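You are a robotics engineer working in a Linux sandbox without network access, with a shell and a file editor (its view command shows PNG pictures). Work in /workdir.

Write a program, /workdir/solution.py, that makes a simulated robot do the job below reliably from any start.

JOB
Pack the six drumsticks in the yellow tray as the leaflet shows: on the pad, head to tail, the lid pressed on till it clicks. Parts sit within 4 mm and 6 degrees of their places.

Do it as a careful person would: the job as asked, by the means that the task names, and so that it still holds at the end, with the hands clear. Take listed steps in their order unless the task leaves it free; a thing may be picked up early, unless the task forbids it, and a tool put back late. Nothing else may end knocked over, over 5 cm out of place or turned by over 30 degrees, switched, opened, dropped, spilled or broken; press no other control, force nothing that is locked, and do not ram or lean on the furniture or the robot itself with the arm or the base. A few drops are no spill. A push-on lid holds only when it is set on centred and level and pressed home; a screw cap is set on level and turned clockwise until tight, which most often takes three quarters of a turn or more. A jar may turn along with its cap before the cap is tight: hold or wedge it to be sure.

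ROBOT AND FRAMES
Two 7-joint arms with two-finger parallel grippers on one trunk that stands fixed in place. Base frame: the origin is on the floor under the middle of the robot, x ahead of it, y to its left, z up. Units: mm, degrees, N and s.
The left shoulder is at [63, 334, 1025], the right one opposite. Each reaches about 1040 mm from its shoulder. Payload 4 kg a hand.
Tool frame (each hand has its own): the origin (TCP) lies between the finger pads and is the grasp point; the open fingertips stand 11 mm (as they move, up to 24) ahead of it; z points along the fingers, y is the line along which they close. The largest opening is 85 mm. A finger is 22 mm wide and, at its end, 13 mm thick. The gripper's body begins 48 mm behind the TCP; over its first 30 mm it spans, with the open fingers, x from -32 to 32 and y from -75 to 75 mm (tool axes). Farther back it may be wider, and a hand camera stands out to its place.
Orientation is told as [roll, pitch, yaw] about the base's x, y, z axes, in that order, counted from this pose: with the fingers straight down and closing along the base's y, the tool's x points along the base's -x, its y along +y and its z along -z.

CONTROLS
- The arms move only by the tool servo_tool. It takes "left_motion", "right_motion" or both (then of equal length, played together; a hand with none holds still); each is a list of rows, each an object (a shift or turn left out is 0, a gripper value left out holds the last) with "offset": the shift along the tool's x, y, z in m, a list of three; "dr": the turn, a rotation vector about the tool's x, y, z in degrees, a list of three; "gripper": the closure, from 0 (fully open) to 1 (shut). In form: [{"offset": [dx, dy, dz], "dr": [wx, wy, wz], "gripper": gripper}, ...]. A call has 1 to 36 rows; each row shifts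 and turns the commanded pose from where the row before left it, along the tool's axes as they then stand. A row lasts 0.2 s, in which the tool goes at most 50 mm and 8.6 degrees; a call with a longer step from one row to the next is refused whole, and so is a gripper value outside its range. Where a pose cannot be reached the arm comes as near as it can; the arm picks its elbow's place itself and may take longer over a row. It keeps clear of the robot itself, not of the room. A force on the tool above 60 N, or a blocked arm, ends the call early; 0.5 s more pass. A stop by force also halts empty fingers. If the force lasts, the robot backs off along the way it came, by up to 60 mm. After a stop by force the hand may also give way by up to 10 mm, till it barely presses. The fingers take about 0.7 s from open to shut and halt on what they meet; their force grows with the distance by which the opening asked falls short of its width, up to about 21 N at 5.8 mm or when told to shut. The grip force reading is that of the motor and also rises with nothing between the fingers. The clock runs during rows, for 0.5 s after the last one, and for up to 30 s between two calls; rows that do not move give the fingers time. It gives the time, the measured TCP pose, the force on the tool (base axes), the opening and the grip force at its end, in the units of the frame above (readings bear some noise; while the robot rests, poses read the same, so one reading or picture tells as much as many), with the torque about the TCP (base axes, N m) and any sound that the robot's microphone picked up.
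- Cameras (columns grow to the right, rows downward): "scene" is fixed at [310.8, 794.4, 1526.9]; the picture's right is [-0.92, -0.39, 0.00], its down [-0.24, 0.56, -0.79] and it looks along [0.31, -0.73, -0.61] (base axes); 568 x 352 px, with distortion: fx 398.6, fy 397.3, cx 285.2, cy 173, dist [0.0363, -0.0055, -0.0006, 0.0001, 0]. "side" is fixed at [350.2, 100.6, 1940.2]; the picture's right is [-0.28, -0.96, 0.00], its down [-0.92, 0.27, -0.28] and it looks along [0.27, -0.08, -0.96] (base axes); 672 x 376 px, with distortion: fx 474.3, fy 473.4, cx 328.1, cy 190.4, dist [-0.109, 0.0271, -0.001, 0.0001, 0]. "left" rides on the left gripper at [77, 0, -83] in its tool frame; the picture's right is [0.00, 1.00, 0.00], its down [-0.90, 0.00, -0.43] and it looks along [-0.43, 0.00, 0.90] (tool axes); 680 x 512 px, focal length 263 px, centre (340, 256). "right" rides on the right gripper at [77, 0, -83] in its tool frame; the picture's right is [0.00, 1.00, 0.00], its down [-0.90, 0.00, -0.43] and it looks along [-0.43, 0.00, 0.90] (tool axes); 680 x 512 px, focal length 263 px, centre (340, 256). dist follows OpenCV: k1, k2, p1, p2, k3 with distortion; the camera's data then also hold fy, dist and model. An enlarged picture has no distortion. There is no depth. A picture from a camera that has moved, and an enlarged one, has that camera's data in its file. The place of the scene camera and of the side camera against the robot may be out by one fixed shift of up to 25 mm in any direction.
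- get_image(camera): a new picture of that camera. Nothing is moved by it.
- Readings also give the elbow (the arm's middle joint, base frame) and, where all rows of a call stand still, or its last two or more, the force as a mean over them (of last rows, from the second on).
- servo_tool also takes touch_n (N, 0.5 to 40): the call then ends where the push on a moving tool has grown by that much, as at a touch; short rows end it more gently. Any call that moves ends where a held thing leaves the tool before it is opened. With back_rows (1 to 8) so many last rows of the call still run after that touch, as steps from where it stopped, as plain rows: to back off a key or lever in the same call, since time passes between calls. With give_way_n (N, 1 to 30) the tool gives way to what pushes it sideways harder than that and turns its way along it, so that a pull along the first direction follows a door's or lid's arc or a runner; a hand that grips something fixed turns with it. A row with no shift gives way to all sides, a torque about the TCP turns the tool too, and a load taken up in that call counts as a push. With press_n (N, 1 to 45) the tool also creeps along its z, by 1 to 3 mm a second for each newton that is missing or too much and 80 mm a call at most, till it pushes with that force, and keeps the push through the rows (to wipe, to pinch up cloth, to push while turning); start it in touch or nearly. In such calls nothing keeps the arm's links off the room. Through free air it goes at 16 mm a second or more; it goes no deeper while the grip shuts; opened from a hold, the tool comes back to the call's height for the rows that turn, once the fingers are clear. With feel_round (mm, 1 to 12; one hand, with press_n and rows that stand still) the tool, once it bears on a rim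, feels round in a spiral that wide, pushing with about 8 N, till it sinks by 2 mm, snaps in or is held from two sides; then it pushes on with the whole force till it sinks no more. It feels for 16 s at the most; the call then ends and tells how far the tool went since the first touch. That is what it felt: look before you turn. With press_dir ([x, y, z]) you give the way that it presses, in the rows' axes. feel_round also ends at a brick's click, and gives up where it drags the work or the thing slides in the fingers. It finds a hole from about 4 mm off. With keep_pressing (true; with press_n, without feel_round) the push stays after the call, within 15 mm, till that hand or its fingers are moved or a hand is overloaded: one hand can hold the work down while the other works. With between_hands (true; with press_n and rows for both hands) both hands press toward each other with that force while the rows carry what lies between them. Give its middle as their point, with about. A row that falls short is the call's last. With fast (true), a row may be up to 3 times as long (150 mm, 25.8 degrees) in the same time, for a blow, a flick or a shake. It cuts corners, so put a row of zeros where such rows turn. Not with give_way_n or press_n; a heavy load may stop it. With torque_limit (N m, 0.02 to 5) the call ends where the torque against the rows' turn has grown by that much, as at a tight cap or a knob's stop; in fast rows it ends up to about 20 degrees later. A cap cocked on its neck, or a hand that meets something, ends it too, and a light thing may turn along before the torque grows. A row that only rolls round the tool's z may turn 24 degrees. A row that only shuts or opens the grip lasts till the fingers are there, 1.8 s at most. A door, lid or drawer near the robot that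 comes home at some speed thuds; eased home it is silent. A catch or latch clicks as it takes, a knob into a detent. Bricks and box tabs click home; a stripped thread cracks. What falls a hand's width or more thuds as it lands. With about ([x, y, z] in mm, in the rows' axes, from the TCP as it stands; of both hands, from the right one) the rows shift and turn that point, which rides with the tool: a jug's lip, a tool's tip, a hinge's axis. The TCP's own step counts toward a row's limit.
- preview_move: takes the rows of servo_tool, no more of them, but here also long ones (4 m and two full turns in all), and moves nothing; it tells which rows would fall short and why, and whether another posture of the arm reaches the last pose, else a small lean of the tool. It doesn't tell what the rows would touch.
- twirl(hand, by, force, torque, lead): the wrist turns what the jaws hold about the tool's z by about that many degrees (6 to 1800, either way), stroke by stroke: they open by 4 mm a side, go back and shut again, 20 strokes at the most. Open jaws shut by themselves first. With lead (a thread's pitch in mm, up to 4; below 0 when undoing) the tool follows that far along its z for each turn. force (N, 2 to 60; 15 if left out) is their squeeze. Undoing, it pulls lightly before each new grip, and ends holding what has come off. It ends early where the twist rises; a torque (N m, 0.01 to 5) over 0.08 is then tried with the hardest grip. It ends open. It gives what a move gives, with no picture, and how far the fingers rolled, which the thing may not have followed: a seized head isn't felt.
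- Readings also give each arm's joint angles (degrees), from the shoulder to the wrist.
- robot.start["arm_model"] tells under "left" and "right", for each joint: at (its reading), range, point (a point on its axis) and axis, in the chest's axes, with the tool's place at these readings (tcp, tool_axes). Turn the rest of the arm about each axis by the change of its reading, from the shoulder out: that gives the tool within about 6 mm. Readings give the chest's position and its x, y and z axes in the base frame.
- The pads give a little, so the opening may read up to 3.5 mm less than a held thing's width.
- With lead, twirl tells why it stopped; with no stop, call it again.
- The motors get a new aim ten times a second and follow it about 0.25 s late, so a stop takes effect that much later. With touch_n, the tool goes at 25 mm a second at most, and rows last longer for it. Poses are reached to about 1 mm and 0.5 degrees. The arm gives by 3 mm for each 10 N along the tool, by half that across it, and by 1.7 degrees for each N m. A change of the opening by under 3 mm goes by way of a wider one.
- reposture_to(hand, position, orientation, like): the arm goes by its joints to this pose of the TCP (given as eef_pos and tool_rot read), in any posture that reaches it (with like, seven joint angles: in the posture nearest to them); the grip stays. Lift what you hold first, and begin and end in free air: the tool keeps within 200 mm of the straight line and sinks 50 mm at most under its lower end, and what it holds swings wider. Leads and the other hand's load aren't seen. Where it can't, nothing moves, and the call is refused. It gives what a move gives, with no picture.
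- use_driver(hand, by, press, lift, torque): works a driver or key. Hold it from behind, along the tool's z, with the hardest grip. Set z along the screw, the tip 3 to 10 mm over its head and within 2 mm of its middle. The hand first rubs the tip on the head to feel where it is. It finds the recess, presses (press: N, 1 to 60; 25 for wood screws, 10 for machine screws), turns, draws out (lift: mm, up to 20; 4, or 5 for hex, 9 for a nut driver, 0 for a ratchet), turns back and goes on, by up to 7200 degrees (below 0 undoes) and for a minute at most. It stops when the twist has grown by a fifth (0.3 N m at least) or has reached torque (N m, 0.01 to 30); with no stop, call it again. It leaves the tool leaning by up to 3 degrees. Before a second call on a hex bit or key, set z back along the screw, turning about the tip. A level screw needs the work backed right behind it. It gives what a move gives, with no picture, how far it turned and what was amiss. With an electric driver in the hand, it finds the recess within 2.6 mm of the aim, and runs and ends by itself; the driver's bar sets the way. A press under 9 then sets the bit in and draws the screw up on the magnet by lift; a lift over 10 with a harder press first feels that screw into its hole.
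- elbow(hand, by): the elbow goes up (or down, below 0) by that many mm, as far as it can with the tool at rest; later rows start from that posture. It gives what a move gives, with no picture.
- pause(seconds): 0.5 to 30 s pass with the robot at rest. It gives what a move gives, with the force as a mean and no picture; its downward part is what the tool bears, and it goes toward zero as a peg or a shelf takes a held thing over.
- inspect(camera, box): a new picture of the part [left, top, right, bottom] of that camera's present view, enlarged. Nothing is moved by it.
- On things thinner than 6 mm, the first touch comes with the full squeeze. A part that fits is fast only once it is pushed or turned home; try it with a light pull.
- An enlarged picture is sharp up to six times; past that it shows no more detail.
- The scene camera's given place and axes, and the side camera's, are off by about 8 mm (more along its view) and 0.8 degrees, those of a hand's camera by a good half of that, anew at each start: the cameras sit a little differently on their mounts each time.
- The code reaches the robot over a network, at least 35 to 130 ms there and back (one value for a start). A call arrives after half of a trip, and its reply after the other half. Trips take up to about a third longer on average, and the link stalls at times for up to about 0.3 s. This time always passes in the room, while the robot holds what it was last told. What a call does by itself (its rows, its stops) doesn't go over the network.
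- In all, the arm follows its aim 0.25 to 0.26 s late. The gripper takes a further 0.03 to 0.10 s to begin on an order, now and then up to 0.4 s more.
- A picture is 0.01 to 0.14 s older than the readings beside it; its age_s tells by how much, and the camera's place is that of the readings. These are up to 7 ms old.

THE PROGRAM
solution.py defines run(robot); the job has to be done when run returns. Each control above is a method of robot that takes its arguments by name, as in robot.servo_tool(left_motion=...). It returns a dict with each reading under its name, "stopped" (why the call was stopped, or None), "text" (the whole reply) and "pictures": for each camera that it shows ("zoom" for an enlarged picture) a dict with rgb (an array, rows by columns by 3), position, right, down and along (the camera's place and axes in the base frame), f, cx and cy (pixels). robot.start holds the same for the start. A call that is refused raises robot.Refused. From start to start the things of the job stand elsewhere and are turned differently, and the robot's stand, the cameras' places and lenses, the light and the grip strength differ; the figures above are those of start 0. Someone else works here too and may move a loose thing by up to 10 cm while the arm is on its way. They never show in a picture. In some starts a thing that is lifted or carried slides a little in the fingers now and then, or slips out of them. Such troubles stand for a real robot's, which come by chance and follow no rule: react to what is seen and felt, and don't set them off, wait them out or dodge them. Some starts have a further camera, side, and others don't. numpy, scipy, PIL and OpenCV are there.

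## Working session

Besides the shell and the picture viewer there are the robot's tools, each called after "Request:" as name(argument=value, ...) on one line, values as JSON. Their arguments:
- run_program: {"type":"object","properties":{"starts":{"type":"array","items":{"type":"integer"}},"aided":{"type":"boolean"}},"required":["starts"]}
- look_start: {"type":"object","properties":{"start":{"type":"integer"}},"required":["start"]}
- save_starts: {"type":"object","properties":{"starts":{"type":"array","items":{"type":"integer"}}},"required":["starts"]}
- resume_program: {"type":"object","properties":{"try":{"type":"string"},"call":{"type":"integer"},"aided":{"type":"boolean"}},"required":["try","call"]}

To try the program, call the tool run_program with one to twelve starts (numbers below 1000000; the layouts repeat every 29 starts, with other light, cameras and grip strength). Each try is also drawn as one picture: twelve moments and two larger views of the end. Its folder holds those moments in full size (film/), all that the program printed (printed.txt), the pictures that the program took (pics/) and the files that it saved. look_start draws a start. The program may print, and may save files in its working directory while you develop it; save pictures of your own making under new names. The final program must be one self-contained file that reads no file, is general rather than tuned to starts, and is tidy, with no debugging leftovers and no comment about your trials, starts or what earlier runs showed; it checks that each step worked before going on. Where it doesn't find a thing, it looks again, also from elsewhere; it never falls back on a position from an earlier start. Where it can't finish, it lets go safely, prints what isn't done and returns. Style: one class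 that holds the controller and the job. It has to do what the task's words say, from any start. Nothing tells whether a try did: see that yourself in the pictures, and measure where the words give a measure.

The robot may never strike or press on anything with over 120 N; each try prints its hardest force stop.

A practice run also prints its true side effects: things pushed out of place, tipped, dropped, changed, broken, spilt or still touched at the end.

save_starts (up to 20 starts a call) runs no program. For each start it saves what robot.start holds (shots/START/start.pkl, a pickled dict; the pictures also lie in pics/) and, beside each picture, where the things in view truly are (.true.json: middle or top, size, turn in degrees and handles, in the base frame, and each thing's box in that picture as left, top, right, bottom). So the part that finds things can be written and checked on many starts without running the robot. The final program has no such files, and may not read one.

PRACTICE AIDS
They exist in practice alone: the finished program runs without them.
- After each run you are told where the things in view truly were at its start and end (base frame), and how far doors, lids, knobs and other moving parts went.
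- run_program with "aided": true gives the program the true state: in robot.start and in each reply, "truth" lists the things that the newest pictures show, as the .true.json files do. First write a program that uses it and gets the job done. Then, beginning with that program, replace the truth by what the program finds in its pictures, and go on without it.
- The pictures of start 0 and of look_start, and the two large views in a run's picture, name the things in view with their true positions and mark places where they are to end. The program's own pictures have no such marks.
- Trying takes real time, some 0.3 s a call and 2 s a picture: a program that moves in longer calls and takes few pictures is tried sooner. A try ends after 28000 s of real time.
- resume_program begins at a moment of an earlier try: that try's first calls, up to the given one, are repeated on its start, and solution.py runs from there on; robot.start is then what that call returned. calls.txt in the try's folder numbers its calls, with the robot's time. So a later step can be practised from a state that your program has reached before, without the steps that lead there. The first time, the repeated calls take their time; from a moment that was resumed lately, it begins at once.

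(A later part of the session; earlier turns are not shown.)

```bash
cd /workdir && wc dev/sol.py dev/wrap.py && sed -n 1,420p dev/sol.py
```

```text
 1179  6989 60721 dev/sol.py
  111   869  7520 dev/wrap.py
 1290  7858 68241 total
"""Packs six drumsticks head to tail on the pad in the yellow tray and presses the lid on.

All seeing is done with the two hand cameras: a thing is spotted by its colour in a top view and
then measured by fitting its outline to the edges in the picture. Lengths are in mm and angles in
degrees. A pose is a 4 x 4 matrix, in the base frame unless said otherwise. A thing's own frame
has its origin under its middle, z up and x along its length (a drumstick's towards its knob).
"""
from itertools import product
from types import SimpleNamespace as Record

import cv2
import numpy as np
from numpy.linalg import inv, norm
from scipy import ndimage
from scipy.interpolate import PchipInterpolator
from scipy.optimize import least_squares, linear_sum_assignment
from scipy.spatial.transform import Rotation


# ---------------------------------------------------------------------------------- geometry

def turn(vector):
    return Rotation.from_rotvec(np.array(vector, float), degrees=True).as_matrix()


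def frame(position=(0, 0, 0), rotation=np.eye(3)):
    pose = np.zeros(np.broadcast_shapes(np.shape(position)[:-1], rotation.shape[:-2]) + (4, 4))
    pose[..., :3, :3], pose[..., :3, 3], pose[..., 3, 3] = rotation, position, 1
    return pose


def flat(x, y, z, yaw):
    return frame((x, y, z), turn((0, 0, yaw)))


def nudge(step):
    """The pose given by a shift and a rotation vector."""
    return frame(step[:3], turn(step[3:]))


def gap(start, end):
    """The shift and rotation vector from one pose to another, in the axes of the first."""
    step = inv(start) @ end
    return np.r_[step[:3, 3], Rotation.from_matrix(step[:3, :3]).as_rotvec(degrees=True)]


def near(first, second, distance, angle=180):
    step = gap(first, second)
    return norm(step[:3]) <= distance and norm(step[3:]) <= angle


def raised(pose, height):
    return frame((0, 0, height)) @ pose


def moved(pose, points):
    return points @ np.swapaxes(pose[..., :3, :3], -1, -2) + pose[..., None, :3, 3]


def unit(vectors):
    return vectors / np.maximum(norm(vectors, axis=-1, keepdims=True), 1e-9)


def box(xs, ys, zs):
    return np.array(list(product(xs, ys, zs)), float)


def wrap(angle):
    return (angle + 180) % 360 - 180


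def heading(vector):
    return np.degrees(np.arctan2(vector[..., 1], vector[..., 0]))


def pointing(yaw, lean):
    """Tool axes: fingers down, turned by yaw, then leant by a level rotation vector."""
    return turn(np.asarray(lean) @ np.eye(3)[:2]) @ turn(np.multiply.outer(yaw, UP)) @ DOWN


def slopes(poses):
    """The angles by which the x and the y axis point upwards."""
    return np.degrees(np.arcsin(poses[..., 2, :2].clip(-1, 1)))


def yaw_and_lean(pose):
    lean = unit(np.cross(-UP, pose[:3, 2])) * np.degrees(np.arccos(np.clip(-pose[2, 2], -1, 1)))
    return heading((turn(-lean) @ pose[:3, :3] @ DOWN)[:, 0]), lean[:2]


def fingertip(opening):
    """How far the fingertips stand ahead of the TCP."""
    return np.sqrt(57.1 ** 2 - (opening / 2 - 5) ** 2) - 32


def slab(size, rim=None):
    """Points on a box's top or, with rim, on its rim and on a floor inside at that height."""
    half = np.divide(size[:2], 2)
    points = box(*(np.linspace(-side, side, int(side / 1.5)) for side in half), size[2:])
    if rim:
        points[(np.abs(points[:, :2]) < half - 5).all(1), 2] = rim
    return points


def drumstick_skin():
    """Points and normals of a drumstick's surface, as a grid of rings along its length."""
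    x, half_width, half_height, middle = np.array([
        (-62.5, 0, 0, 18), (-61.5, 6.3, 6.1, 18), (-59, 11.6, 10.8, 18), (-55, 16.1, 14.3, 18),
        (-49, 19.6, 16.7, 18.1), (-42, 22.2, 17.5, 18.2), (-34, 22.7, 17.7, 18.3),
        (-25, 22.2, 17.1, 18.3), (-15, 20.2, 15.9, 17.9), (-5, 16.9, 13.5, 17.1),
        (5, 13.8, 11.1, 15.9), (15, 11.1, 9.2, 14.5), (25, 8.9, 7.6, 13.1), (35, 7.8, 6.7, 11.9),
        (43, 8.4, 7.3, 11.2), (49, 9.9, 8.1, 10.8), (54, 11.9, 9.1, 10.5), (58, 10.9, 8.2, 10.3),
        (61, 7.9, 6.1, 10.2), (62.5, 0, 0, 10.1)]).T
    along, around = np.linspace(0, np.pi, 49)[1:-1, None], np.linspace(0, 2 * np.pi, 25)
    a, b, z = (PchipInterpolator(np.arccos(x / x[0]), values)(along)
               for values in (half_width, half_height, middle))
    cos, sin = np.cos(around), np.sin(around)
    points = np.dstack([x[0] * np.cos(along) + 0 * cos, a * cos, z + b * sin])
    ring = np.dstack([0 * a * cos, -a * sin, b * cos])
    return points, unit(np.cross(ring, np.gradient(points, axis=0)))


# --------------------------------------------------------------------------------- the robot

UP = np.array([0, 0, 1.0])
DOWN = np.diag([-1.0, 1.0, -1.0])
SIDES = {'left': 1, 'right': -1}
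SHOULDER = np.array([60, 330, 1025.0])
UPPER_ARM, FOREARM, WRIST = 420.8, 314.3, 309.5
EASY_JOINTS = [0, 15, 0, 80, 0, 90, 0]
CAMERA = frame((77, 0, -83), turn((0, -25.47, 0)) @ turn((0, 0, 90)))
HAND_HULL = np.vstack([box((98,), (-22, 22), (-70, -105)), box((60,), (-22, 22), (-60,)),
                       box((-32, 32), (-75, 75), (-48,)), box((-45, 80), (-48, 48), (-170,))])

# -------------------------------------------------------------------------------- the things

TRAY = (241.7, 143.7, 30)
TRAY_FLOOR = 7
PAD = (180, 56, 3)
LID = (250, 152, 47.5)
LABEL = (100, 40)
STRIPE = 11.7
SKIN, SKIN_NORMALS = drumstick_skin()
SPINE = frame((-34, 0, 18.3), turn((0, 5, 0)))   # the line about which a drumstick rolls
ROLLS = (0, 31, -31)                             # a drumstick also comes to rest rolled

# What the fingertips keep off: they may touch a floor, but pass a little over all else.
SURFACES = {'tray': slab((*TRAY[:2], TRAY[2] + 1), TRAY_FLOOR), 'pad': slab(PAD),
            'lid': slab((*LID[:2], 40)), 'drumstick': SKIN.reshape(-1, 3) + 1.5 * UP}

# For each part: its bounding box; the points where the fingers may hold it, the best first; its
# width there; how far the fingertips go past such a point, and by how much less they may; the
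# opening they come with; the leans that the grasp allows; and the distance and angle from its
# place beyond which the part is set again.
PARTS = {
    'pad': Record(size=PAD, holds=[(x, 0, 1.5) for x in (0, 30, -30, 60, -60)], width=56, bite=3,
                  spare=2.5, opening=72, pitches=range(-35, 36, 5), rolls=[0], tolerance=(2.9, 2.2)),
    'drumstick': Record(size=(125, 46, 36), holds=[(-31, 0, 18.3)], width=45.5, bite=2.5, spare=6,
                        opening=62, pitches=range(-35, 36, 5), rolls=range(-15, 16, 5),
                        tolerance=(2.9, 4.5)),
    'lid': Record(size=LID, holds=[(0, 0, 42)], width=46, bite=5, spare=0, opening=66,
                  pitches=range(-20, 21, 5), rolls=range(-6, 7, 2), tolerance=(3.9, 3)),
}

# The leaflet's steps, each with its place in the tray's frame: the pad, three drumsticks one
# way, three the other way between them, and the lid.
STEPS = [Record(kind='pad', place=flat(0, 0, 4, 0)),
         *(Record(kind='drumstick', place=flat(36.6 * (slot - 2.5), -2 * way, TRAY_FLOOR, 90 * way))
           for slot, way in ((0, 1), (2, 1), (4, 1), (1, -1), (3, -1), (5, -1))),
         Record(kind='lid', place=flat(0, 0, 24, 0))]

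COUNTER_HEIGHTS = np.arange(750, 930, 25)   # the heights at which the tray is sought at first
LIFT = 60                # parts are carried this far over their places
CLOSE = 12               # the height of the last aim before a part goes in

# Weights of a picture's channels (yellow, white, red, warm, bright) that fall off at an edge.
YELLOW_EDGE, WHITE_EDGE, RED_EDGE = np.eye(5)[:3]
SKIN_EDGE = np.array([0, 0.6, 1.5, 1.5, 0.5])
TRACE_STEP = 0.25
OUTLINE_TRUST = {'tray': 0.5, 'pad': 3, 'drumstick': 0.3, 'lid': 5}

# How far a pose may be from its guess: along the thing's x, y, z and about them.
ROUGH = np.array([8, 8, 8, 3, 4, 7])
FALLEN = np.array([5, 5, 6, 4, 5, 4])
LYING = np.array([5, 5, 3, 1.5, 2, 4])
HELD = np.array([4, 3, 4, 2, 5, 3])
STANDING = np.array([3, 3, 1, 0.1, 0.1, 1.5])


class Packer:
    """The controller and the job."""

    def __init__(self, robot):
        self.robot, self.state = robot, robot.start
        self.random = np.random.default_rng(0)
        self.mount = {hand: np.eye(4) for hand in SIDES}     # each camera's error on its mount
        self.shift = {hand: np.zeros(3) for hand in SIDES}   # makes both cameras agree
        self.bias = {hand: np.zeros(3) for hand in SIDES}    # from the reading to the camera's tool
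        self.balance = {}
        self.parked = set()
        self.load = None
        self.clicked = False
        self.counter = self.tray = self.leaflet = None
        self.loose = {kind: [] for kind in PARTS}
        self.rests = {kind: [] for kind in PARTS}            # where parts lay before they were taken
        self.packed = set()
        self.misses = []                                     # grasps that came to nothing
        self.lost_at = None
        self.begun = 0
        self.surveys = 0

    # ------------------------------------------------------------------------------ moving

    def call(self, control, **arguments):
        self.state = getattr(self.robot, control)(**arguments)
        self.clicked |= any(word in str(self.state.get('heard')) for word in ('snap', 'click'))
        return self.state

    def reading(self, hand):
        angles = Rotation.from_euler('xyz', self.state[f'{hand}_tool_rot'], degrees=True)
        return frame(self.state[f'{hand}_eef_pos'], angles.as_matrix() @ DOWN)

    def tool(self, hand):
        return frame(self.shift[hand] + self.bias[hand]) @ self.reading(hand)

    def opening(self, hand):
        return self.state[f'{hand}_gripper_width']

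    def roll(self, hand):
        return -SIDES[hand] * self.state[f'{hand}_joint angles'][6]

    def grip(self, hand, opening):
        closure = float(np.clip((85.3 - opening) / 84.7, 0, 1))
        self.call('servo_tool', **{f'{hand}_motion': [{'gripper': closure}]})

    @staticmethod
    def posture(hand, poses):
        """With the elbow up: the wrist's distance and bearing, its bend and its roll."""
        fingers = poses[..., :3, 2]
        reach = poses[..., :3, 3] - WRIST * fingers - SHOULDER * (1, SIDES[hand], 1)
        span, along = norm(reach, axis=-1, keepdims=True), unit(reach)
        cos = np.clip((span ** 2 + FOREARM ** 2 - UPPER_ARM ** 2) / (2 * span * FOREARM), -1, 1)
        forearm = cos * along - np.sqrt(1 - cos ** 2) * unit(UP - along[..., 2:] * along)
        hinge = np.einsum('...i,...ij->...j', np.cross(forearm, fingers), poses[..., :3, :3])
        return Record(span=span[..., 0], bearing=heading(reach),
                      bend=np.degrees(np.arccos((forearm * fingers).sum(-1))),
                      roll=np.degrees(np.arctan2(hinge[..., 0], -hinge[..., 1])))

    def strain(self, hand, poses):
        """0 for easy poses, 1 at the arm's limits and more beyond them."""
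        arm = self.posture(hand, poses)
        return np.max([0 * arm.span, (arm.span - 695) / 32, (arm.bend - 100) / 13,
                       (45 - arm.bend) / 10, (np.abs(arm.roll) - 140) / 28], axis=0)

    def room(self, poses, points=HAND_HULL):
        """How far these points of the tool keep from the leaflet."""
        if self.leaflet is None:
            return np.full(poses.shape[:-2], np.inf)
        return moved(inv(self.leaflet) @ poses, points)[..., 2].min(-1)

    def effort(self, hand, poses):
        """What it costs to go to these poses; infinite where the hand can't or mustn't."""
        strain, room = self.strain(hand, poses), self.room(poses)
        free = (room > 8) & (moved(poses, HAND_HULL)[..., 2].min(-1) > self.counter + 50)
        return np.where(free & (strain < 1), 12 * strain ** 2 + np.maximum(25 - room, 0), np.inf)

    @staticmethod
    def shares(distance, angle, stride):
        """The progress after each row of a move that starts and ends gently."""
        count = int(np.ceil(max(distance / stride, angle / 7.5, 1e-3)))
        steps = np.ones(count) if count < 3 else np.r_[0.5, np.ones(count - 1), 0.5]
        return np.cumsum(steps) / steps.sum()

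    def route(self, hand, start, roll, goal, loaded):
        """Poses along a way to the goal that suits the wrist and keeps off the leaflet."""
        (yaw, lean), (end_yaw, end_lean) = yaw_and_lean(start), yaw_and_lean(goal)
        first, last = self.posture(hand, start), self.posture(hand, goal)
        swing = last.bearing - first.bearing + last.roll - roll
        swing += wrap(end_yaw - yaw - swing)
        shift = goal[:3, 3] - start[:3, 3]
        angle = abs(swing) + norm(end_lean - lean)
        hull = HAND_HULL
        if loaded:
            x, y, z = PARTS[loaded.kind].size
            corners = box((-x / 2, x / 2), (-y / 2, y / 2), (0, z))
            hull = np.vstack([hull, moved(loaded.held, corners)])
        ways = []
        for back, up in ((0, 0), (25, 10), (50, 20), (80, 35), (120, 50), (160, 70)):
            share = self.shares(norm(shift) + 2.5 * back, angle, 30 if loaded else 40)
            bow = np.outer(np.sin(np.pi * share), (-back, 0, up))
            if loaded:
                slant = gap(start, frame(rotation=turn(-swing * UP)) @ goal)[3:]
                axes = turn(np.outer(share * swing, UP)) @ start[:3, :3] @ turn(np.outer(share, slant))
            else:
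                axes = pointing(yaw + share * swing, lean + np.outer(share, end_lean - lean))
            poses = frame(start[:3, 3] + np.outer(share, shift) + bow, axes)
            room, strain = self.room(poses, hull), self.strain(hand, poses)
            spare = min(25, self.room(start, hull) - 2, room[-1] - 2)
            ways.append((max(spare - room.min(), 0) + 20 * max(strain.max() - 1, 0) + back / 200, poses))
        return min(ways, key=lambda way: way[0])[1]

    @staticmethod
    def rows(start, poses):
        steps = (gap(a, b) for a, b in zip([start, *poses], poses))
        return [{'offset': (step[:3] / 1000).tolist(), 'dr': step[3:].tolist()} for step in steps]

    def follow(self, hand, poses, **limits):
        """Goes through the poses; False if something stopped the arm."""
        self.parked.discard(hand)
        rows = self.rows(self.tool(hand), poses)
        for first in range(0, len(rows), 36):
            if self.call('servo_tool', **{f'{hand}_motion': rows[first:first + 36]}, **limits)['stopped']:
                return False
        return True

    def glide(self, hand, goal, stride=15, **limits):
        """A short, straight move."""
        start = self.tool(hand)
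        step = gap(start, goal)
        shares = self.shares(norm(step[:3]), 2 * norm(step[3:]), stride)
        return self.follow(hand, [start @ nudge(share * step) for share in shares], **limits)

    def settle(self, hand, goal, touch=5):
        """Goes to the goal gently and exactly; False if the hand meets something."""
        for _ in range(4):
            if near(self.tool(hand), goal, 0.7, 0.4):
                break
            if not self.glide(hand, goal, stride=5, touch_n=touch):
                return False
        return True

    def rise(self, hand, height=LIFT):
        return self.glide(hand, raised(self.tool(hand), height))

    def travel(self, hand, goal):
        """A long move through free air; tells whether the hand got there."""
        done = self.follow(hand, self.route(hand, self.tool(hand), self.roll(hand), goal, self.load))
        return done and near(self.tool(hand), goal, 10, 4)

    def park(self, hand):
        """Takes the hand out of the way and eases the arm's posture."""
        if hand in self.parked:
            return
        position = np.array([400, 400 * SIDES[hand], 1120.0])
        home = frame(position, pointing(180, (0, 0)))
        self.travel(hand, home)
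        joints = self.state[f'{hand}_joint angles']
        if joints[1] < 0 or abs(joints[4]) > 25 or not near(self.tool(hand), home, 15, 5):
            try:
                self.call('reposture_to', hand=hand, position=position.tolist(),
                          orientation=[0, 0, 180], like=EASY_JOINTS)
            except self.robot.Refused:
                pass
        self.parked.add(hand)

    @staticmethod
    def other(hand):
        return 'left' if hand == 'right' else 'right'

    def make_way(self, hand):
        self.park(self.other(hand))

    # ------------------------------------------------------------------------------ seeing

    def look(self, hand):
        """A picture of the hand's camera, with its colours balanced and the gripper masked."""
        shot = self.robot.get_image(camera=hand)['pictures'][hand]
        axes = Rotation.from_matrix(np.array([shot['right'], shot['down'], shot['along']]).T)
        rgb = cv2.GaussianBlur(shot['rgb'].astype(np.float32), (0, 0), 0.8)
        if hand not in self.balance:
            top, low = rgb.max(2), rgb.min(2)
            grey = rgb[(low > 50) & (top < 240) & (low > 0.7 * top)]
            self.balance[hand] = np.median(grey.mean(1, keepdims=True) / grey, axis=0)
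        rgb = np.minimum(rgb * self.balance[hand], 255 * self.balance[hand].min())
        r, g, b = rgb.transpose(2, 0, 1)
        yellow = np.minimum(r, g) - b
        picture = Record(hand=hand, given=frame(shot['position'], axes.as_matrix()), rgb=rgb,
                         f=shot['f'], centre=np.array([shot['cx'], shot['cy']]) - 0.5,
                         channels=np.dstack([yellow, rgb.min(2), r - g, r - b, r, yellow / (r + 20)]),
                         tints=self.tints(rgb), clear=np.ones(r.shape, np.float32))
        self.bias[hand] = (picture.given @ inv(CAMERA) - self.reading(hand))[:3, 3]
        half, tip = self.opening(hand) / 2, fingertip(self.opening(hand))
        pieces = (box((-11, 10), (half, half + 8), (tip, tip - 38)),
                  box((-12, 12), (half + 5, half + 16), (tip - 22, tip - 45)),
                  np.vstack([box((12,), (half + 8, half + 20), (tip - 38,)),
                             box((-7, 9), (half + 38,), (tip - 50, tip - 62))]),
                  np.vstack([box((19,), (half - 2, half + 14), (tip - 42,)), box((19,), (6, 36), (-80,))]),
                  box((13,), (half / 2 + 28, 110), (-54, -80)),
                  box((32,), (0, 40), (-61, -85)))
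        for piece, side in product(pieces, (1, -1)):
            self.cover(picture, moved(self.tool(hand), piece * (1, side, 1)))
        return picture

    @staticmethod
    def tints(rgb):
        """How much each pixel has each thing's colour, from 0 to 1."""
        r, g, b = rgb.transpose(2, 0, 1) / (rgb.max(2) + 10)
        white = rgb.min(2)
        values = {'tray': (np.minimum(r, g) - b - 0.12) / 0.25,
                  'pad': np.minimum(white / np.percentile(white, 97), (white / (rgb.max(2) + 10) - 0.45) / 0.2),
                  'lid': (r - np.maximum(g, b) - 0.25) / 0.25,
                  'drumstick': np.minimum((r - b - 0.03) / 0.12, (r - g - 0.35 * (r - b)) / 0.03)}
        return {kind: value.clip(0, 1).astype(np.float32) for kind, value in values.items()}

    def camera(self, picture):
        return frame(self.shift[picture.hand]) @ picture.given @ self.mount[picture.hand]

    def project(self, picture, points):
        """Pixels of points; those behind the camera land far outside the picture."""
        local = moved(inv(self.camera(picture)), points)
        pixels = picture.f * local[..., :2] / np.maximum(local[..., 2:], 1) + picture.centre
        return np.where(local[..., 2:] > 1, pixels.clip(-9000, 9000), -9000).astype(np.float32)

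    def cover(self, picture, points):
        """Masks the part of a picture that a body with these corners hides."""
        hull = cv2.convexHull(self.project(picture, points).round().astype(np.int32))
        cv2.fillConvexPoly(picture.clear, hull, 0)
        cv2.polylines(picture.clear, [hull], True, 0, 3)

    @staticmethod
```

```bash
cd /workdir && sed -n 420,820p dev/sol.py
```

```text
    @staticmethod
    def outline(kind, eye):
        """A thing's outline as seen from a point in its frame: points, normals and edge colours."""
        if kind == 'drumstick':
            facing = (SKIN_NORMALS * (SKIN - eye)).sum(-1)
            both = np.dstack([SKIN, SKIN_NORMALS])
            found = []
            for a, b in ((np.s_[:-1], np.s_[1:]), (np.s_[:, :-1], np.s_[:, 1:])):
                turns = facing[a] * facing[b] < 0
                share = facing[a][turns] / (facing[a][turns] - facing[b][turns])
                found.append(both[a][turns] + share[:, None] * (both[b][turns] - both[a][turns]))
            found = np.vstack(found)
            return found[:, :3], unit(found[:, 3:]), np.tile(SKIN_EDGE, (len(found), 1))
        if kind == 'lid':
            x, y = np.divide(LABEL, 2)
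            top, line, corner = LID[2], y - STRIPE, 2
            edges = [((-x, line), (-x, -y), WHITE_EDGE), ((-x, -y), (x, -y), WHITE_EDGE),
                     ((x, -y), (x, line), WHITE_EDGE), ((x, line), (x, y), RED_EDGE),
                     ((x, y), (-x, y), RED_EDGE), ((-x, y), (-x, line), RED_EDGE),
                     ((-x, line), (x, line), RED_EDGE)]
        else:
            size, colour, corner = (TRAY, YELLOW_EDGE, 14) if kind == 'tray' else (PAD, WHITE_EDGE, 3)
            x, y, top = np.divide(size, (2, 2, 1))
            corners = [(-x, -y), (x, -y), (x, y), (-x, y)]
            edges = [(corners[side - 1], corners[side], colour) for side in range(4)]
        points, normals, colours = [], [], []
        for start, end, colour in edges:
            start, end = np.r_[start, top], np.r_[end, top]
            length, along = norm(end - start), unit(end - start)
            if kind == 'tray' and (eye - start) @ np.cross(along, UP) > 0:
                start[2] = top / 2
            stations = np.linspace(corner, length - corner, int(8 + length / 8))
            points.append(start + np.outer(stations, along))
            normals += [unit(np.cross(along, eye - start))] * len(stations)
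            colours += [colour] * len(stations)
        return np.vstack(points), np.array(normals), np.array(colours)

    def trace(self, kind, pose, pictures, offsets):
        """For the outline's points in view: the edge strength at offsets across the outline,
        how a step of the pose shifts them, how exact they are and the tint inside them.
        Also the share in view."""
        traces, in_view = [], 0
        for picture in pictures:
            eye = (inv(pose) @ self.camera(picture))[:3, 3]
            points, normals, colours = self.outline(kind, eye)
            pixels = self.project(picture, moved(pose, points[:, None] + offsets[:, None] * normals[:, None]))
            clear = cv2.remap(picture.clear, pixels, None, cv2.INTER_LINEAR) > 0.99
            shown = clear[:, len(offsets) // 2]
            if shown.mean() < 0.2:
                continue
            grain = norm(points - eye, axis=1) / picture.f
            blur = max(0.8 * np.median(grain) / TRACE_STEP, 1)
            values = cv2.remap(picture.channels, pixels, None, cv2.INTER_LINEAR, None, cv2.BORDER_REPLICATE)
            fall = -4 * blur * ndimage.gaussian_filter1d(values, blur, axis=1, order=1, mode='nearest')
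            strength = (fall[..., :5] * colours[:, None]).max(2)
            slack = 0.3 + 0.7 * grain
            if kind == 'tray':
                # Shade inside the tray dims its yellow without paling it. Where the camera sees
                # a wall from outside, the outline may lie anywhere between its top and its foot.
                strength = np.minimum(strength, 500 * fall[..., 5])
                slack += 18 * np.maximum(-normals[:, 2], 0)
            strength = strength.clip(0) * clear
            levers = np.hstack([normals, np.radians(np.cross(points, normals))])
            tint = cv2.remap(picture.tints[kind], pixels[:, :1], None, cv2.INTER_LINEAR)[:, 0]
            traces.append((strength[shown], levers[shown], slack[shown], tint[shown]))
            in_view = max(in_view, shown.mean())
        return [np.concatenate(column) for column in zip(*traces)], in_view

    def fit(self, kind, guess, pictures, spread):
        """The pose near the guess whose outline lies best on the pictures' edges, with the share
        of the outline that edges support and the weight of each of its degrees of freedom."""
        result = Record(pose=guess, support=0, in_view=0)
        for search in (1, 0.4, 0):
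            middle = int((4 + 2 * search * (spread[:3].max() + spread[3:].max())) / TRACE_STEP)
            offsets = np.arange(-middle, middle + 1) * TRACE_STEP
            traces, in_view = self.trace(kind, result.pose, pictures, offsets)
            if not traces:
                return Record(pose=guess, support=0, in_view=0)
            strength, levers, slack, tint = traces
            peaks = strength >= ndimage.maximum_filter1d(strength, 5, axis=1)
            edges = peaks * strength ** 2 / (strength ** 2 + 12 ** 2)
            strayed = gap(guess, result.pose)
            step = self.best_step(edges, levers, search, strayed, spread) if search else np.zeros(6)
            for width in (3, 3, 2.5, 2, 2, 1.5, 1.5, 1.5):
                misses = (offsets - (levers @ step)[:, None]) / (width * slack[:, None])
                pull = edges * np.exp(-0.5 * misses ** 2)
                weights = OUTLINE_TRUST[kind] * pull.max(1) / slack ** 2
                weight = levers.T @ (weights[:, None] * levers)
                step = np.linalg.solve(weight + np.diag(spread ** -2.0),
                                       levers.T @ (weights * offsets[pull.argmax(1)]) - strayed / spread ** 2)
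            result = Record(pose=result.pose @ nudge(step), support=pull.max(1).mean(),
                            in_view=in_view, weight=weight)
        if kind in ('pad', 'drumstick'):
            result.support *= min(tint.mean() / 0.35, 1)
        return result

    def refit(self, kind, guess, pictures, spread, others=()):
        """Fits a thing that is most likely at the guess; other poses must fit clearly better."""
        best = self.fit(kind, guess, pictures, spread / 4)
        for starts, scale, enough in ((others, 0.4, 0.92), ((guess, *others), 1, 0.85), ((guess, *others), 2.5, 0.8)):
            if starts and best.support < enough:
                fit = max((self.fit(kind, start, pictures, spread * scale) for start in starts),
                          key=lambda fit: fit.support)
                best = fit if fit.support > best.support + 0.05 else best
        return best

    def locate(self, kind, guess, pictures, spread=LYING):
        """Fits a lying part, trying the ways in which it can rest."""
        pitch, roll = slopes(guess)
        if kind != 'drumstick':
            return self.refit(kind, self.level(guess) if max(abs(pitch), abs(roll)) < 4 else guess, pictures, spread)
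        upright = self.level(self.upright(guess)) if abs(pitch) < 4 else self.upright(guess)
        first, *others = (self.rolled(upright, angle) for angle in sorted(ROLLS, key=lambda angle: abs(angle - roll)))
        return self.refit(kind, first, pictures, spread, others)

    @staticmethod
    def level(pose):
        return flat(*pose[:3, 3], heading(pose[:, 0]))

    @staticmethod
    def rolled(pose, angle):
        return pose @ SPINE @ frame(rotation=turn((angle, 0, 0))) @ inv(SPINE)

    def upright(self, pose):
        return self.rolled(pose, -slopes(pose)[1])

    def best_step(self, edges, levers, search, strayed, spread):
        """Tries many steps of a pose, ever closer to the best, for the one that meets most edges."""
        points, middle = np.arange(len(edges)), edges.shape[1] // 2
        steps = np.zeros((1, 6))
        for scale in (1, 0.4, 0.2, 0.1):
            jitter = self.random.normal(size=(1200, 6)) * spread * search * scale
            steps = np.vstack([steps, np.resize(steps, jitter.shape) + jitter])
            width = max(middle * scale / 10, 2)
            field = ndimage.maximum_filter1d(edges, int(2 * width) | 1, axis=1)
            field = ndimage.gaussian_filter1d(field, width, axis=1)
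            columns = np.rint(steps @ levers.T / TRACE_STEP + middle).astype(int).clip(0, 2 * middle)
            score = field[points, columns].mean(1) - 0.004 * (((strayed + steps) / spread) ** 2).sum(1)
            steps = steps[np.argsort(-score)[:20]]
        return steps[0]

    def spot(self, kind, picture, height):
        """Scores and rough poses of the places where a thing standing at this height may be."""
        cell = 3
        points, _, colours = self.outline(kind, np.array([0, 0, 1e4]))
        if kind == 'lid':
            points = points[colours @ RED_EDGE > 0]
        points = points[np.argsort(heading(points - points.mean(0)))]
        xs, ys = np.meshgrid(np.arange(330, 1050, cell), np.arange(-810, 810, cell))
        ground = np.dstack([xs, ys, np.full(xs.shape, height + points[:, 2].mean())])
        view = cv2.remap(picture.tints[kind] * picture.clear, self.project(picture, ground), None, cv2.INTER_LINEAR)
        half = int(norm(points[:, :2], axis=1).max() / cell) + 5
        yaws, scores = np.arange(0, 360 if kind in ('drumstick', 'lid') else 180, 10), []
        for yaw in yaws:
            shape = np.zeros((2 * half + 1, 2 * half + 1), np.uint8)
            corners = moved(flat(0, 0, 0, yaw), points)[:, :2] / cell + half
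            cv2.fillPoly(shape, [np.rint(corners).astype(np.int32)], 1)
            inside = shape - cv2.erode(shape, np.ones((15, 15)))
            around = cv2.dilate(shape, np.ones((7, 7))) - shape
            scores.append(cv2.filter2D(view, -1, inside / inside.sum() - around / around.sum(),
                                       borderType=cv2.BORDER_CONSTANT))
        best, turned = np.max(scores, axis=0), np.argmax(scores, axis=0)
        peaks = (best >= ndimage.maximum_filter(best, 11)) & (best > 0.25)
        return [(score, flat(x, y, height, yaw))
                for score, x, y, yaw in zip(best[peaks], xs[peaks], ys[peaks], yaws[turned[peaks]])]

    def find(self, kind, pictures, heights, known=()):
        """Fits of the things of this kind that aren't known yet, the surest first."""
        hints = [hint for picture, height in product(pictures, heights)
                 for hint in self.spot(kind, picture, height)
                 if self.room(hint[1], np.zeros((1, 3))) > 0]
        tried, fits, found = [], [], []
        for _, pose in sorted(hints, key=lambda hint: -hint[0]):
            if len(tried) < (24 if kind == 'drumstick' else 8) and not (
                    self.among(pose, tried, 10) or self.among(pose, known, 20)):
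                tried.append(pose)
                fits.append(self.fit(kind, pose, pictures, ROUGH))
        for fit in sorted(fits, key=lambda fit: -fit.support)[:10]:
            taken = [*known, *(other.pose for other in found)]
            if kind != 'tray' and self.sure(fit, 0.45) and not self.among(fit.pose, taken, 25):
                fit = self.locate(kind, fit.pose, pictures, FALLEN)
            if self.sure(fit, 0.7) and not self.among(fit.pose, taken, 25):
                found.append(fit)
        return sorted(found, key=lambda fit: -fit.support)

    @staticmethod
    def among(pose, poses, distance):
        """Whether one of the poses lies near this one and along the same line."""
        return any(norm(pose[:3, 3] - other[:3, 3]) < distance and abs(pose[:3, 0] @ other[:3, 0]) > 0.95
                   for other in poses)

    @staticmethod
    def sure(fit, support=0.55):
        return fit.support > support and fit.in_view > 0.45

    def find_leaflet(self, pictures):
        """Finds the plane of the leaflet's face by matching its print between pictures."""
        sift, rays, cloud = cv2.SIFT_create(2000), [], [np.zeros((0, 3))]
        for picture in pictures:
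            grey = picture.rgb.mean(2).astype(np.uint8)
            marks, looks = sift.detectAndCompute(grey, picture.clear.astype(np.uint8))
            pixels = (cv2.KeyPoint_convert(marks) - picture.centre) / picture.f
            camera = self.camera(picture)
            rays.append((camera[:3, 3], unit(np.c_[pixels, np.ones(len(marks))] @ camera[:3, :3].T), looks))
        for (eye, ways, looks), (other_eye, other_ways, other_looks) in zip(rays, rays[1:]):
            pairs = np.array([(best.queryIdx, best.trainIdx)
                              for best, second in cv2.BFMatcher().knnMatch(looks, other_looks, k=2)
                              if best.distance < 0.8 * second.distance], int).reshape(-1, 2)
            a, b = ways[pairs[:, 0]], other_ways[pairs[:, 1]]
            across = np.cross(a, b)
            depth = (np.cross(other_eye - eye, b) * across).sum(1) / ((across ** 2).sum(1) + 1e-9)
            meet = (np.abs(unit(across) @ (other_eye - eye)) < 5) & (depth > 150) & (depth < 900)
            cloud.append(eye + depth[meet, None] * a[meet])
        cloud = np.vstack(cloud)
        cloud = cloud[cloud[:, 2] > self.counter + 20]
        if len(cloud) < 20:
            return False
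        trios = cloud[self.random.integers(len(cloud), size=(2000, 3))]
        normals = unit(np.cross(trios[:, 1] - trios[:, 0], trios[:, 2] - trios[:, 0]))
        on_plane = np.abs(np.einsum('tpi,ti->tp', cloud - trios[:, :1], normals)) < 4
        face = cloud[on_plane[np.argmax(on_plane.sum(1) * (np.abs(normals[:, 0]) > 0.6))]]
        if len(face) < 15:
            return False
        axes = np.linalg.svd(face - face.mean(0), full_matrices=False)[2].T
        self.leaflet = frame(face.mean(0), axes * -np.sign(axes[0, 2]))
        return True

    # ------------------------------------------------------------------- knowing the scene

    def sweep(self):
        """Pictures of the counter from a row of stations, which differ from sweep to sweep."""
        x, y, z = ((450, 0, 1130), (500, 70, 1080), (410, -60, 1160))[self.surveys % 3]
        self.surveys += 1
        pictures = []
        for hand, side in SIDES.items():
            self.make_way(hand)
            for station in (400, 230, 60)[::side]:
                self.travel(hand, frame((x + 60, side * (station + y), z), pointing(180, (0, -35))))
                pictures.append(self.look(hand))
        return pictures

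    def vantages(self, hand, pose, size):
        """Tool poses from which the hand's camera sees the whole of a box from above."""
        count = 6000
        x, y, z = np.divide(size, (2, 2, 1))
        eyes = moved(pose, self.random.uniform((15 - x, 10 - y, 190), (x - 15, y - 10, 300), (count, 3)))
        axes = pointing(self.random.uniform(-180, 180, count), self.random.uniform(-35, 35, (count, 2)))
        poses = frame(eyes - axes @ CAMERA[:3, 3], axes)
        corners = moved(inv(poses @ CAMERA) @ pose, box((-x, x), (-y, y), (z,)))
        right, down = np.moveaxis(corners[..., :2] / corners[..., 2:], -1, 0)
        framed = ((np.abs(right) < 1.15) & (down > -0.85) & (down < 0.3)).all(1) & ((down < 0.1).sum(1) > 2)
        return poses[framed & (self.effort(hand, poses) < 7) & (poses[:, 2, 3] > self.counter + 115)]

    def views(self, hand, pose, size, count=2):
        """Pictures of a box from above, one after the other and each from somewhere else."""
        poses = self.vantages(hand, pose, size)
        if len(poses) < 5:
            hand = self.other(hand)
            poses = self.vantages(hand, pose, size)
        eyes = (poses @ CAMERA)[:, :3, 3]
        costs = norm(eyes - pose[:3, 3] - 170 * UP, axis=1)
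        for _ in range(min(count, len(poses))):
            self.make_way(hand)
            best = np.argmin(costs + np.abs(self.posture(hand, poses).roll - self.roll(hand)) / 2)
            costs += 3 * np.maximum(90 - norm((eyes - eyes[best])[:, :2], axis=1), 0)
            self.travel(hand, poses[best])
            yield self.look(hand)

    def calibrate(self, hand):
        """Finds how the camera sits on its mount, by views of the tray from many sides."""
        self.make_way(hand)
        poses = self.vantages(hand, self.tray, TRAY)
        if len(poses) < 6:
            return False
        traits = np.hstack([poses[:, :3, :3].reshape(-1, 9), poses[:, :3, 3] / 150])
        chosen = [0]
        for _ in range(6):
            chosen.append(norm(traits[:, None] - traits[chosen], axis=2).min(1).argmax())
        poses = poses[chosen[1:]]
        views = []
        for pose in poses[np.argsort(self.posture(hand, poses).roll)]:
            self.travel(hand, pose)
            picture = self.look(hand)
            fit = self.fit('tray', self.tray, [picture], np.array([8, 8, 8, 1, 1, 2]))
            if not self.sure(fit, 0.8):
                fit = max([fit] + self.find('tray', [picture], COUNTER_HEIGHTS), key=lambda fit: fit.support)
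            if not self.sure(fit, 0.8):
                continue
            if not near(fit.pose, self.tray, 30, 6):
                views.clear()
            self.tray = flat(*fit.pose[:3, 3], heading(fit.pose[:, 0]))
            views.append((picture.given, inv(self.camera(picture)) @ fit.pose,
                          np.linalg.cholesky(fit.weight + 1e-6 * np.eye(6)).T))
        if len(views) < 5:
            return False

        def misfit(values):
            mount, tray = nudge(values[:6]), flat(*values[6:])
            return np.concatenate([root @ gap(given @ mount @ seen, tray) for given, seen, root in views]
                                  + [values[:6] / (8, 8, 8, 1, 1, 1)])

        best = least_squares(misfit, np.r_[np.zeros(6), self.tray[:3, 3], heading(self.tray[:, 0])])
        if norm(best.fun) > 15:
            return False
        self.mount[hand], self.tray = nudge(best.x[:6]), flat(*best.x[6:])
        self.counter = self.tray[2, 3]
        return True

    def track_tray(self, picture, seek=True):
        """Measures the tray anew; if it isn't where it was, seeks it in the whole picture."""
        fit = self.refit('tray', self.tray, [picture], STANDING)
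        if seek and not self.sure(fit, 0.65):
            fit = max([fit] + self.find('tray', [picture], [self.counter]), key=lambda fit: fit.support)
        if fit.support > 0.5:
            self.tray = flat(*fit.pose[:2, 3], self.counter, self.same_way(fit.pose))
        return fit.support > 0.5

    def same_way(self, tray):
        """The tray's heading, taking the end that was called its front before."""
        before = heading(self.tray[:, 0])
        return before + wrap(2 * (heading(tray[:, 0]) - before)) / 2

    def places(self, kind):
        return [self.tray @ STEPS[index].place for index in self.packed if STEPS[index].kind == kind]

    def take_stock(self, kind, pictures, heights=(8,)):
        """Brings the list of loose parts up to date, as far as the pictures show them."""
        seen, unseen, wanted = [], [], len(self.open_steps(kind))
        for pose in self.loose[kind]:
            fit = self.locate(kind, pose, pictures)
            if fit.in_view < 0.7:
                unseen.append(pose)
            elif self.sure(fit, 0.7) and not self.among(fit.pose, seen + self.places(kind), 20):
                seen.append(fit.pose)
        if len(seen + unseen) < wanted:
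            seen += [fit.pose for fit in
                     self.find(kind, pictures, self.counter + np.array(heights), seen + self.places(kind))]
        self.loose[kind] = (seen + [pose for pose in unseen if not self.among(pose, seen, 25)])[:wanted]

    def seek(self, hand, kind, point):
        """Looks for a part that fell or went missing near this point."""
        pictures = list(self.views(hand, flat(*point[:2], self.counter, 0), (170, 170, 30)))
        self.take_stock(kind, pictures, heights=(4, 18, 32))

    def survey(self, kind):
        """Looks over the whole counter for the tray and the loose parts of one kind."""
        pictures = self.sweep()
        for fit in self.find('tray', pictures, [self.counter])[:1]:
            if not near(fit.pose, self.tray, 5):
                self.tray = flat(*fit.pose[:2, 3], self.counter, self.same_way(fit.pose))
        self.take_stock(kind, pictures, heights=(4, 24))

    def get_bearings(self):
        """Finds the tray and the leaflet, calibrates both cameras and finds the parts."""
        for _ in range(3):
            pictures = self.sweep()
            trays = [fit for picture in pictures for fit in self.find('tray', [picture], COUNTER_HEIGHTS)]
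            if not trays:
                continue
            tray = max(trays, key=lambda fit: fit.support * fit.in_view).pose
            self.tray, self.counter = flat(*tray[:3, 3], heading(tray[:, 0])), tray[2, 3]
            if not self.find_leaflet(pictures):
                continue
            seen = {}
            for hand in ('right', 'left'):
                if self.calibrate(hand) or self.calibrate(hand):
                    seen[hand] = self.tray[:3, 3]
            if len(seen) == 2:
                apart = seen['left'] - seen['right']
                self.shift['right'] = apart if norm(apart) < 4 else apart * UP
                self.find_leaflet(pictures)
                for kind in PARTS:
                    self.take_stock(kind, pictures)
                return True
        return False

    def refind(self, kind, pose, picture):
        """Measures a loose part anew and puts the list right; None if it isn't there."""
        self.loose[kind] = others = [other for other in self.loose[kind] if other is not pose]
        fit = self.locate(kind, pose, [picture])
        if self.sure(fit, 0.6) and not self.among(fit.pose, others + self.places(kind), 20):
            others.append(fit.pose)
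            return fit.pose
        self.take_stock(kind, [picture])
        self.lost_at = pose[:3, 3]
        return None

    def review(self, hand):
        """Looks into the tray and notes which of the parts put there sit in their places."""
        indices = [index for index in range(min(self.begun, len(STEPS) - 1)) if index or self.begun == 1]
        pictures, fits = [], {}
        for picture in self.views(hand, self.tray, TRAY):
            before = self.tray
            if not self.track_tray(picture):
                continue
            pictures = pictures + [picture] if near(before, self.tray, 2) else [picture]
            fits = {index: self.locate(STEPS[index].kind, self.tray @ STEPS[index].place, pictures)
                    for index in indices}
            if all(self.in_place(index, fit) for index, fit in fits.items()):
                break
        self.packed -= set(fits)
```

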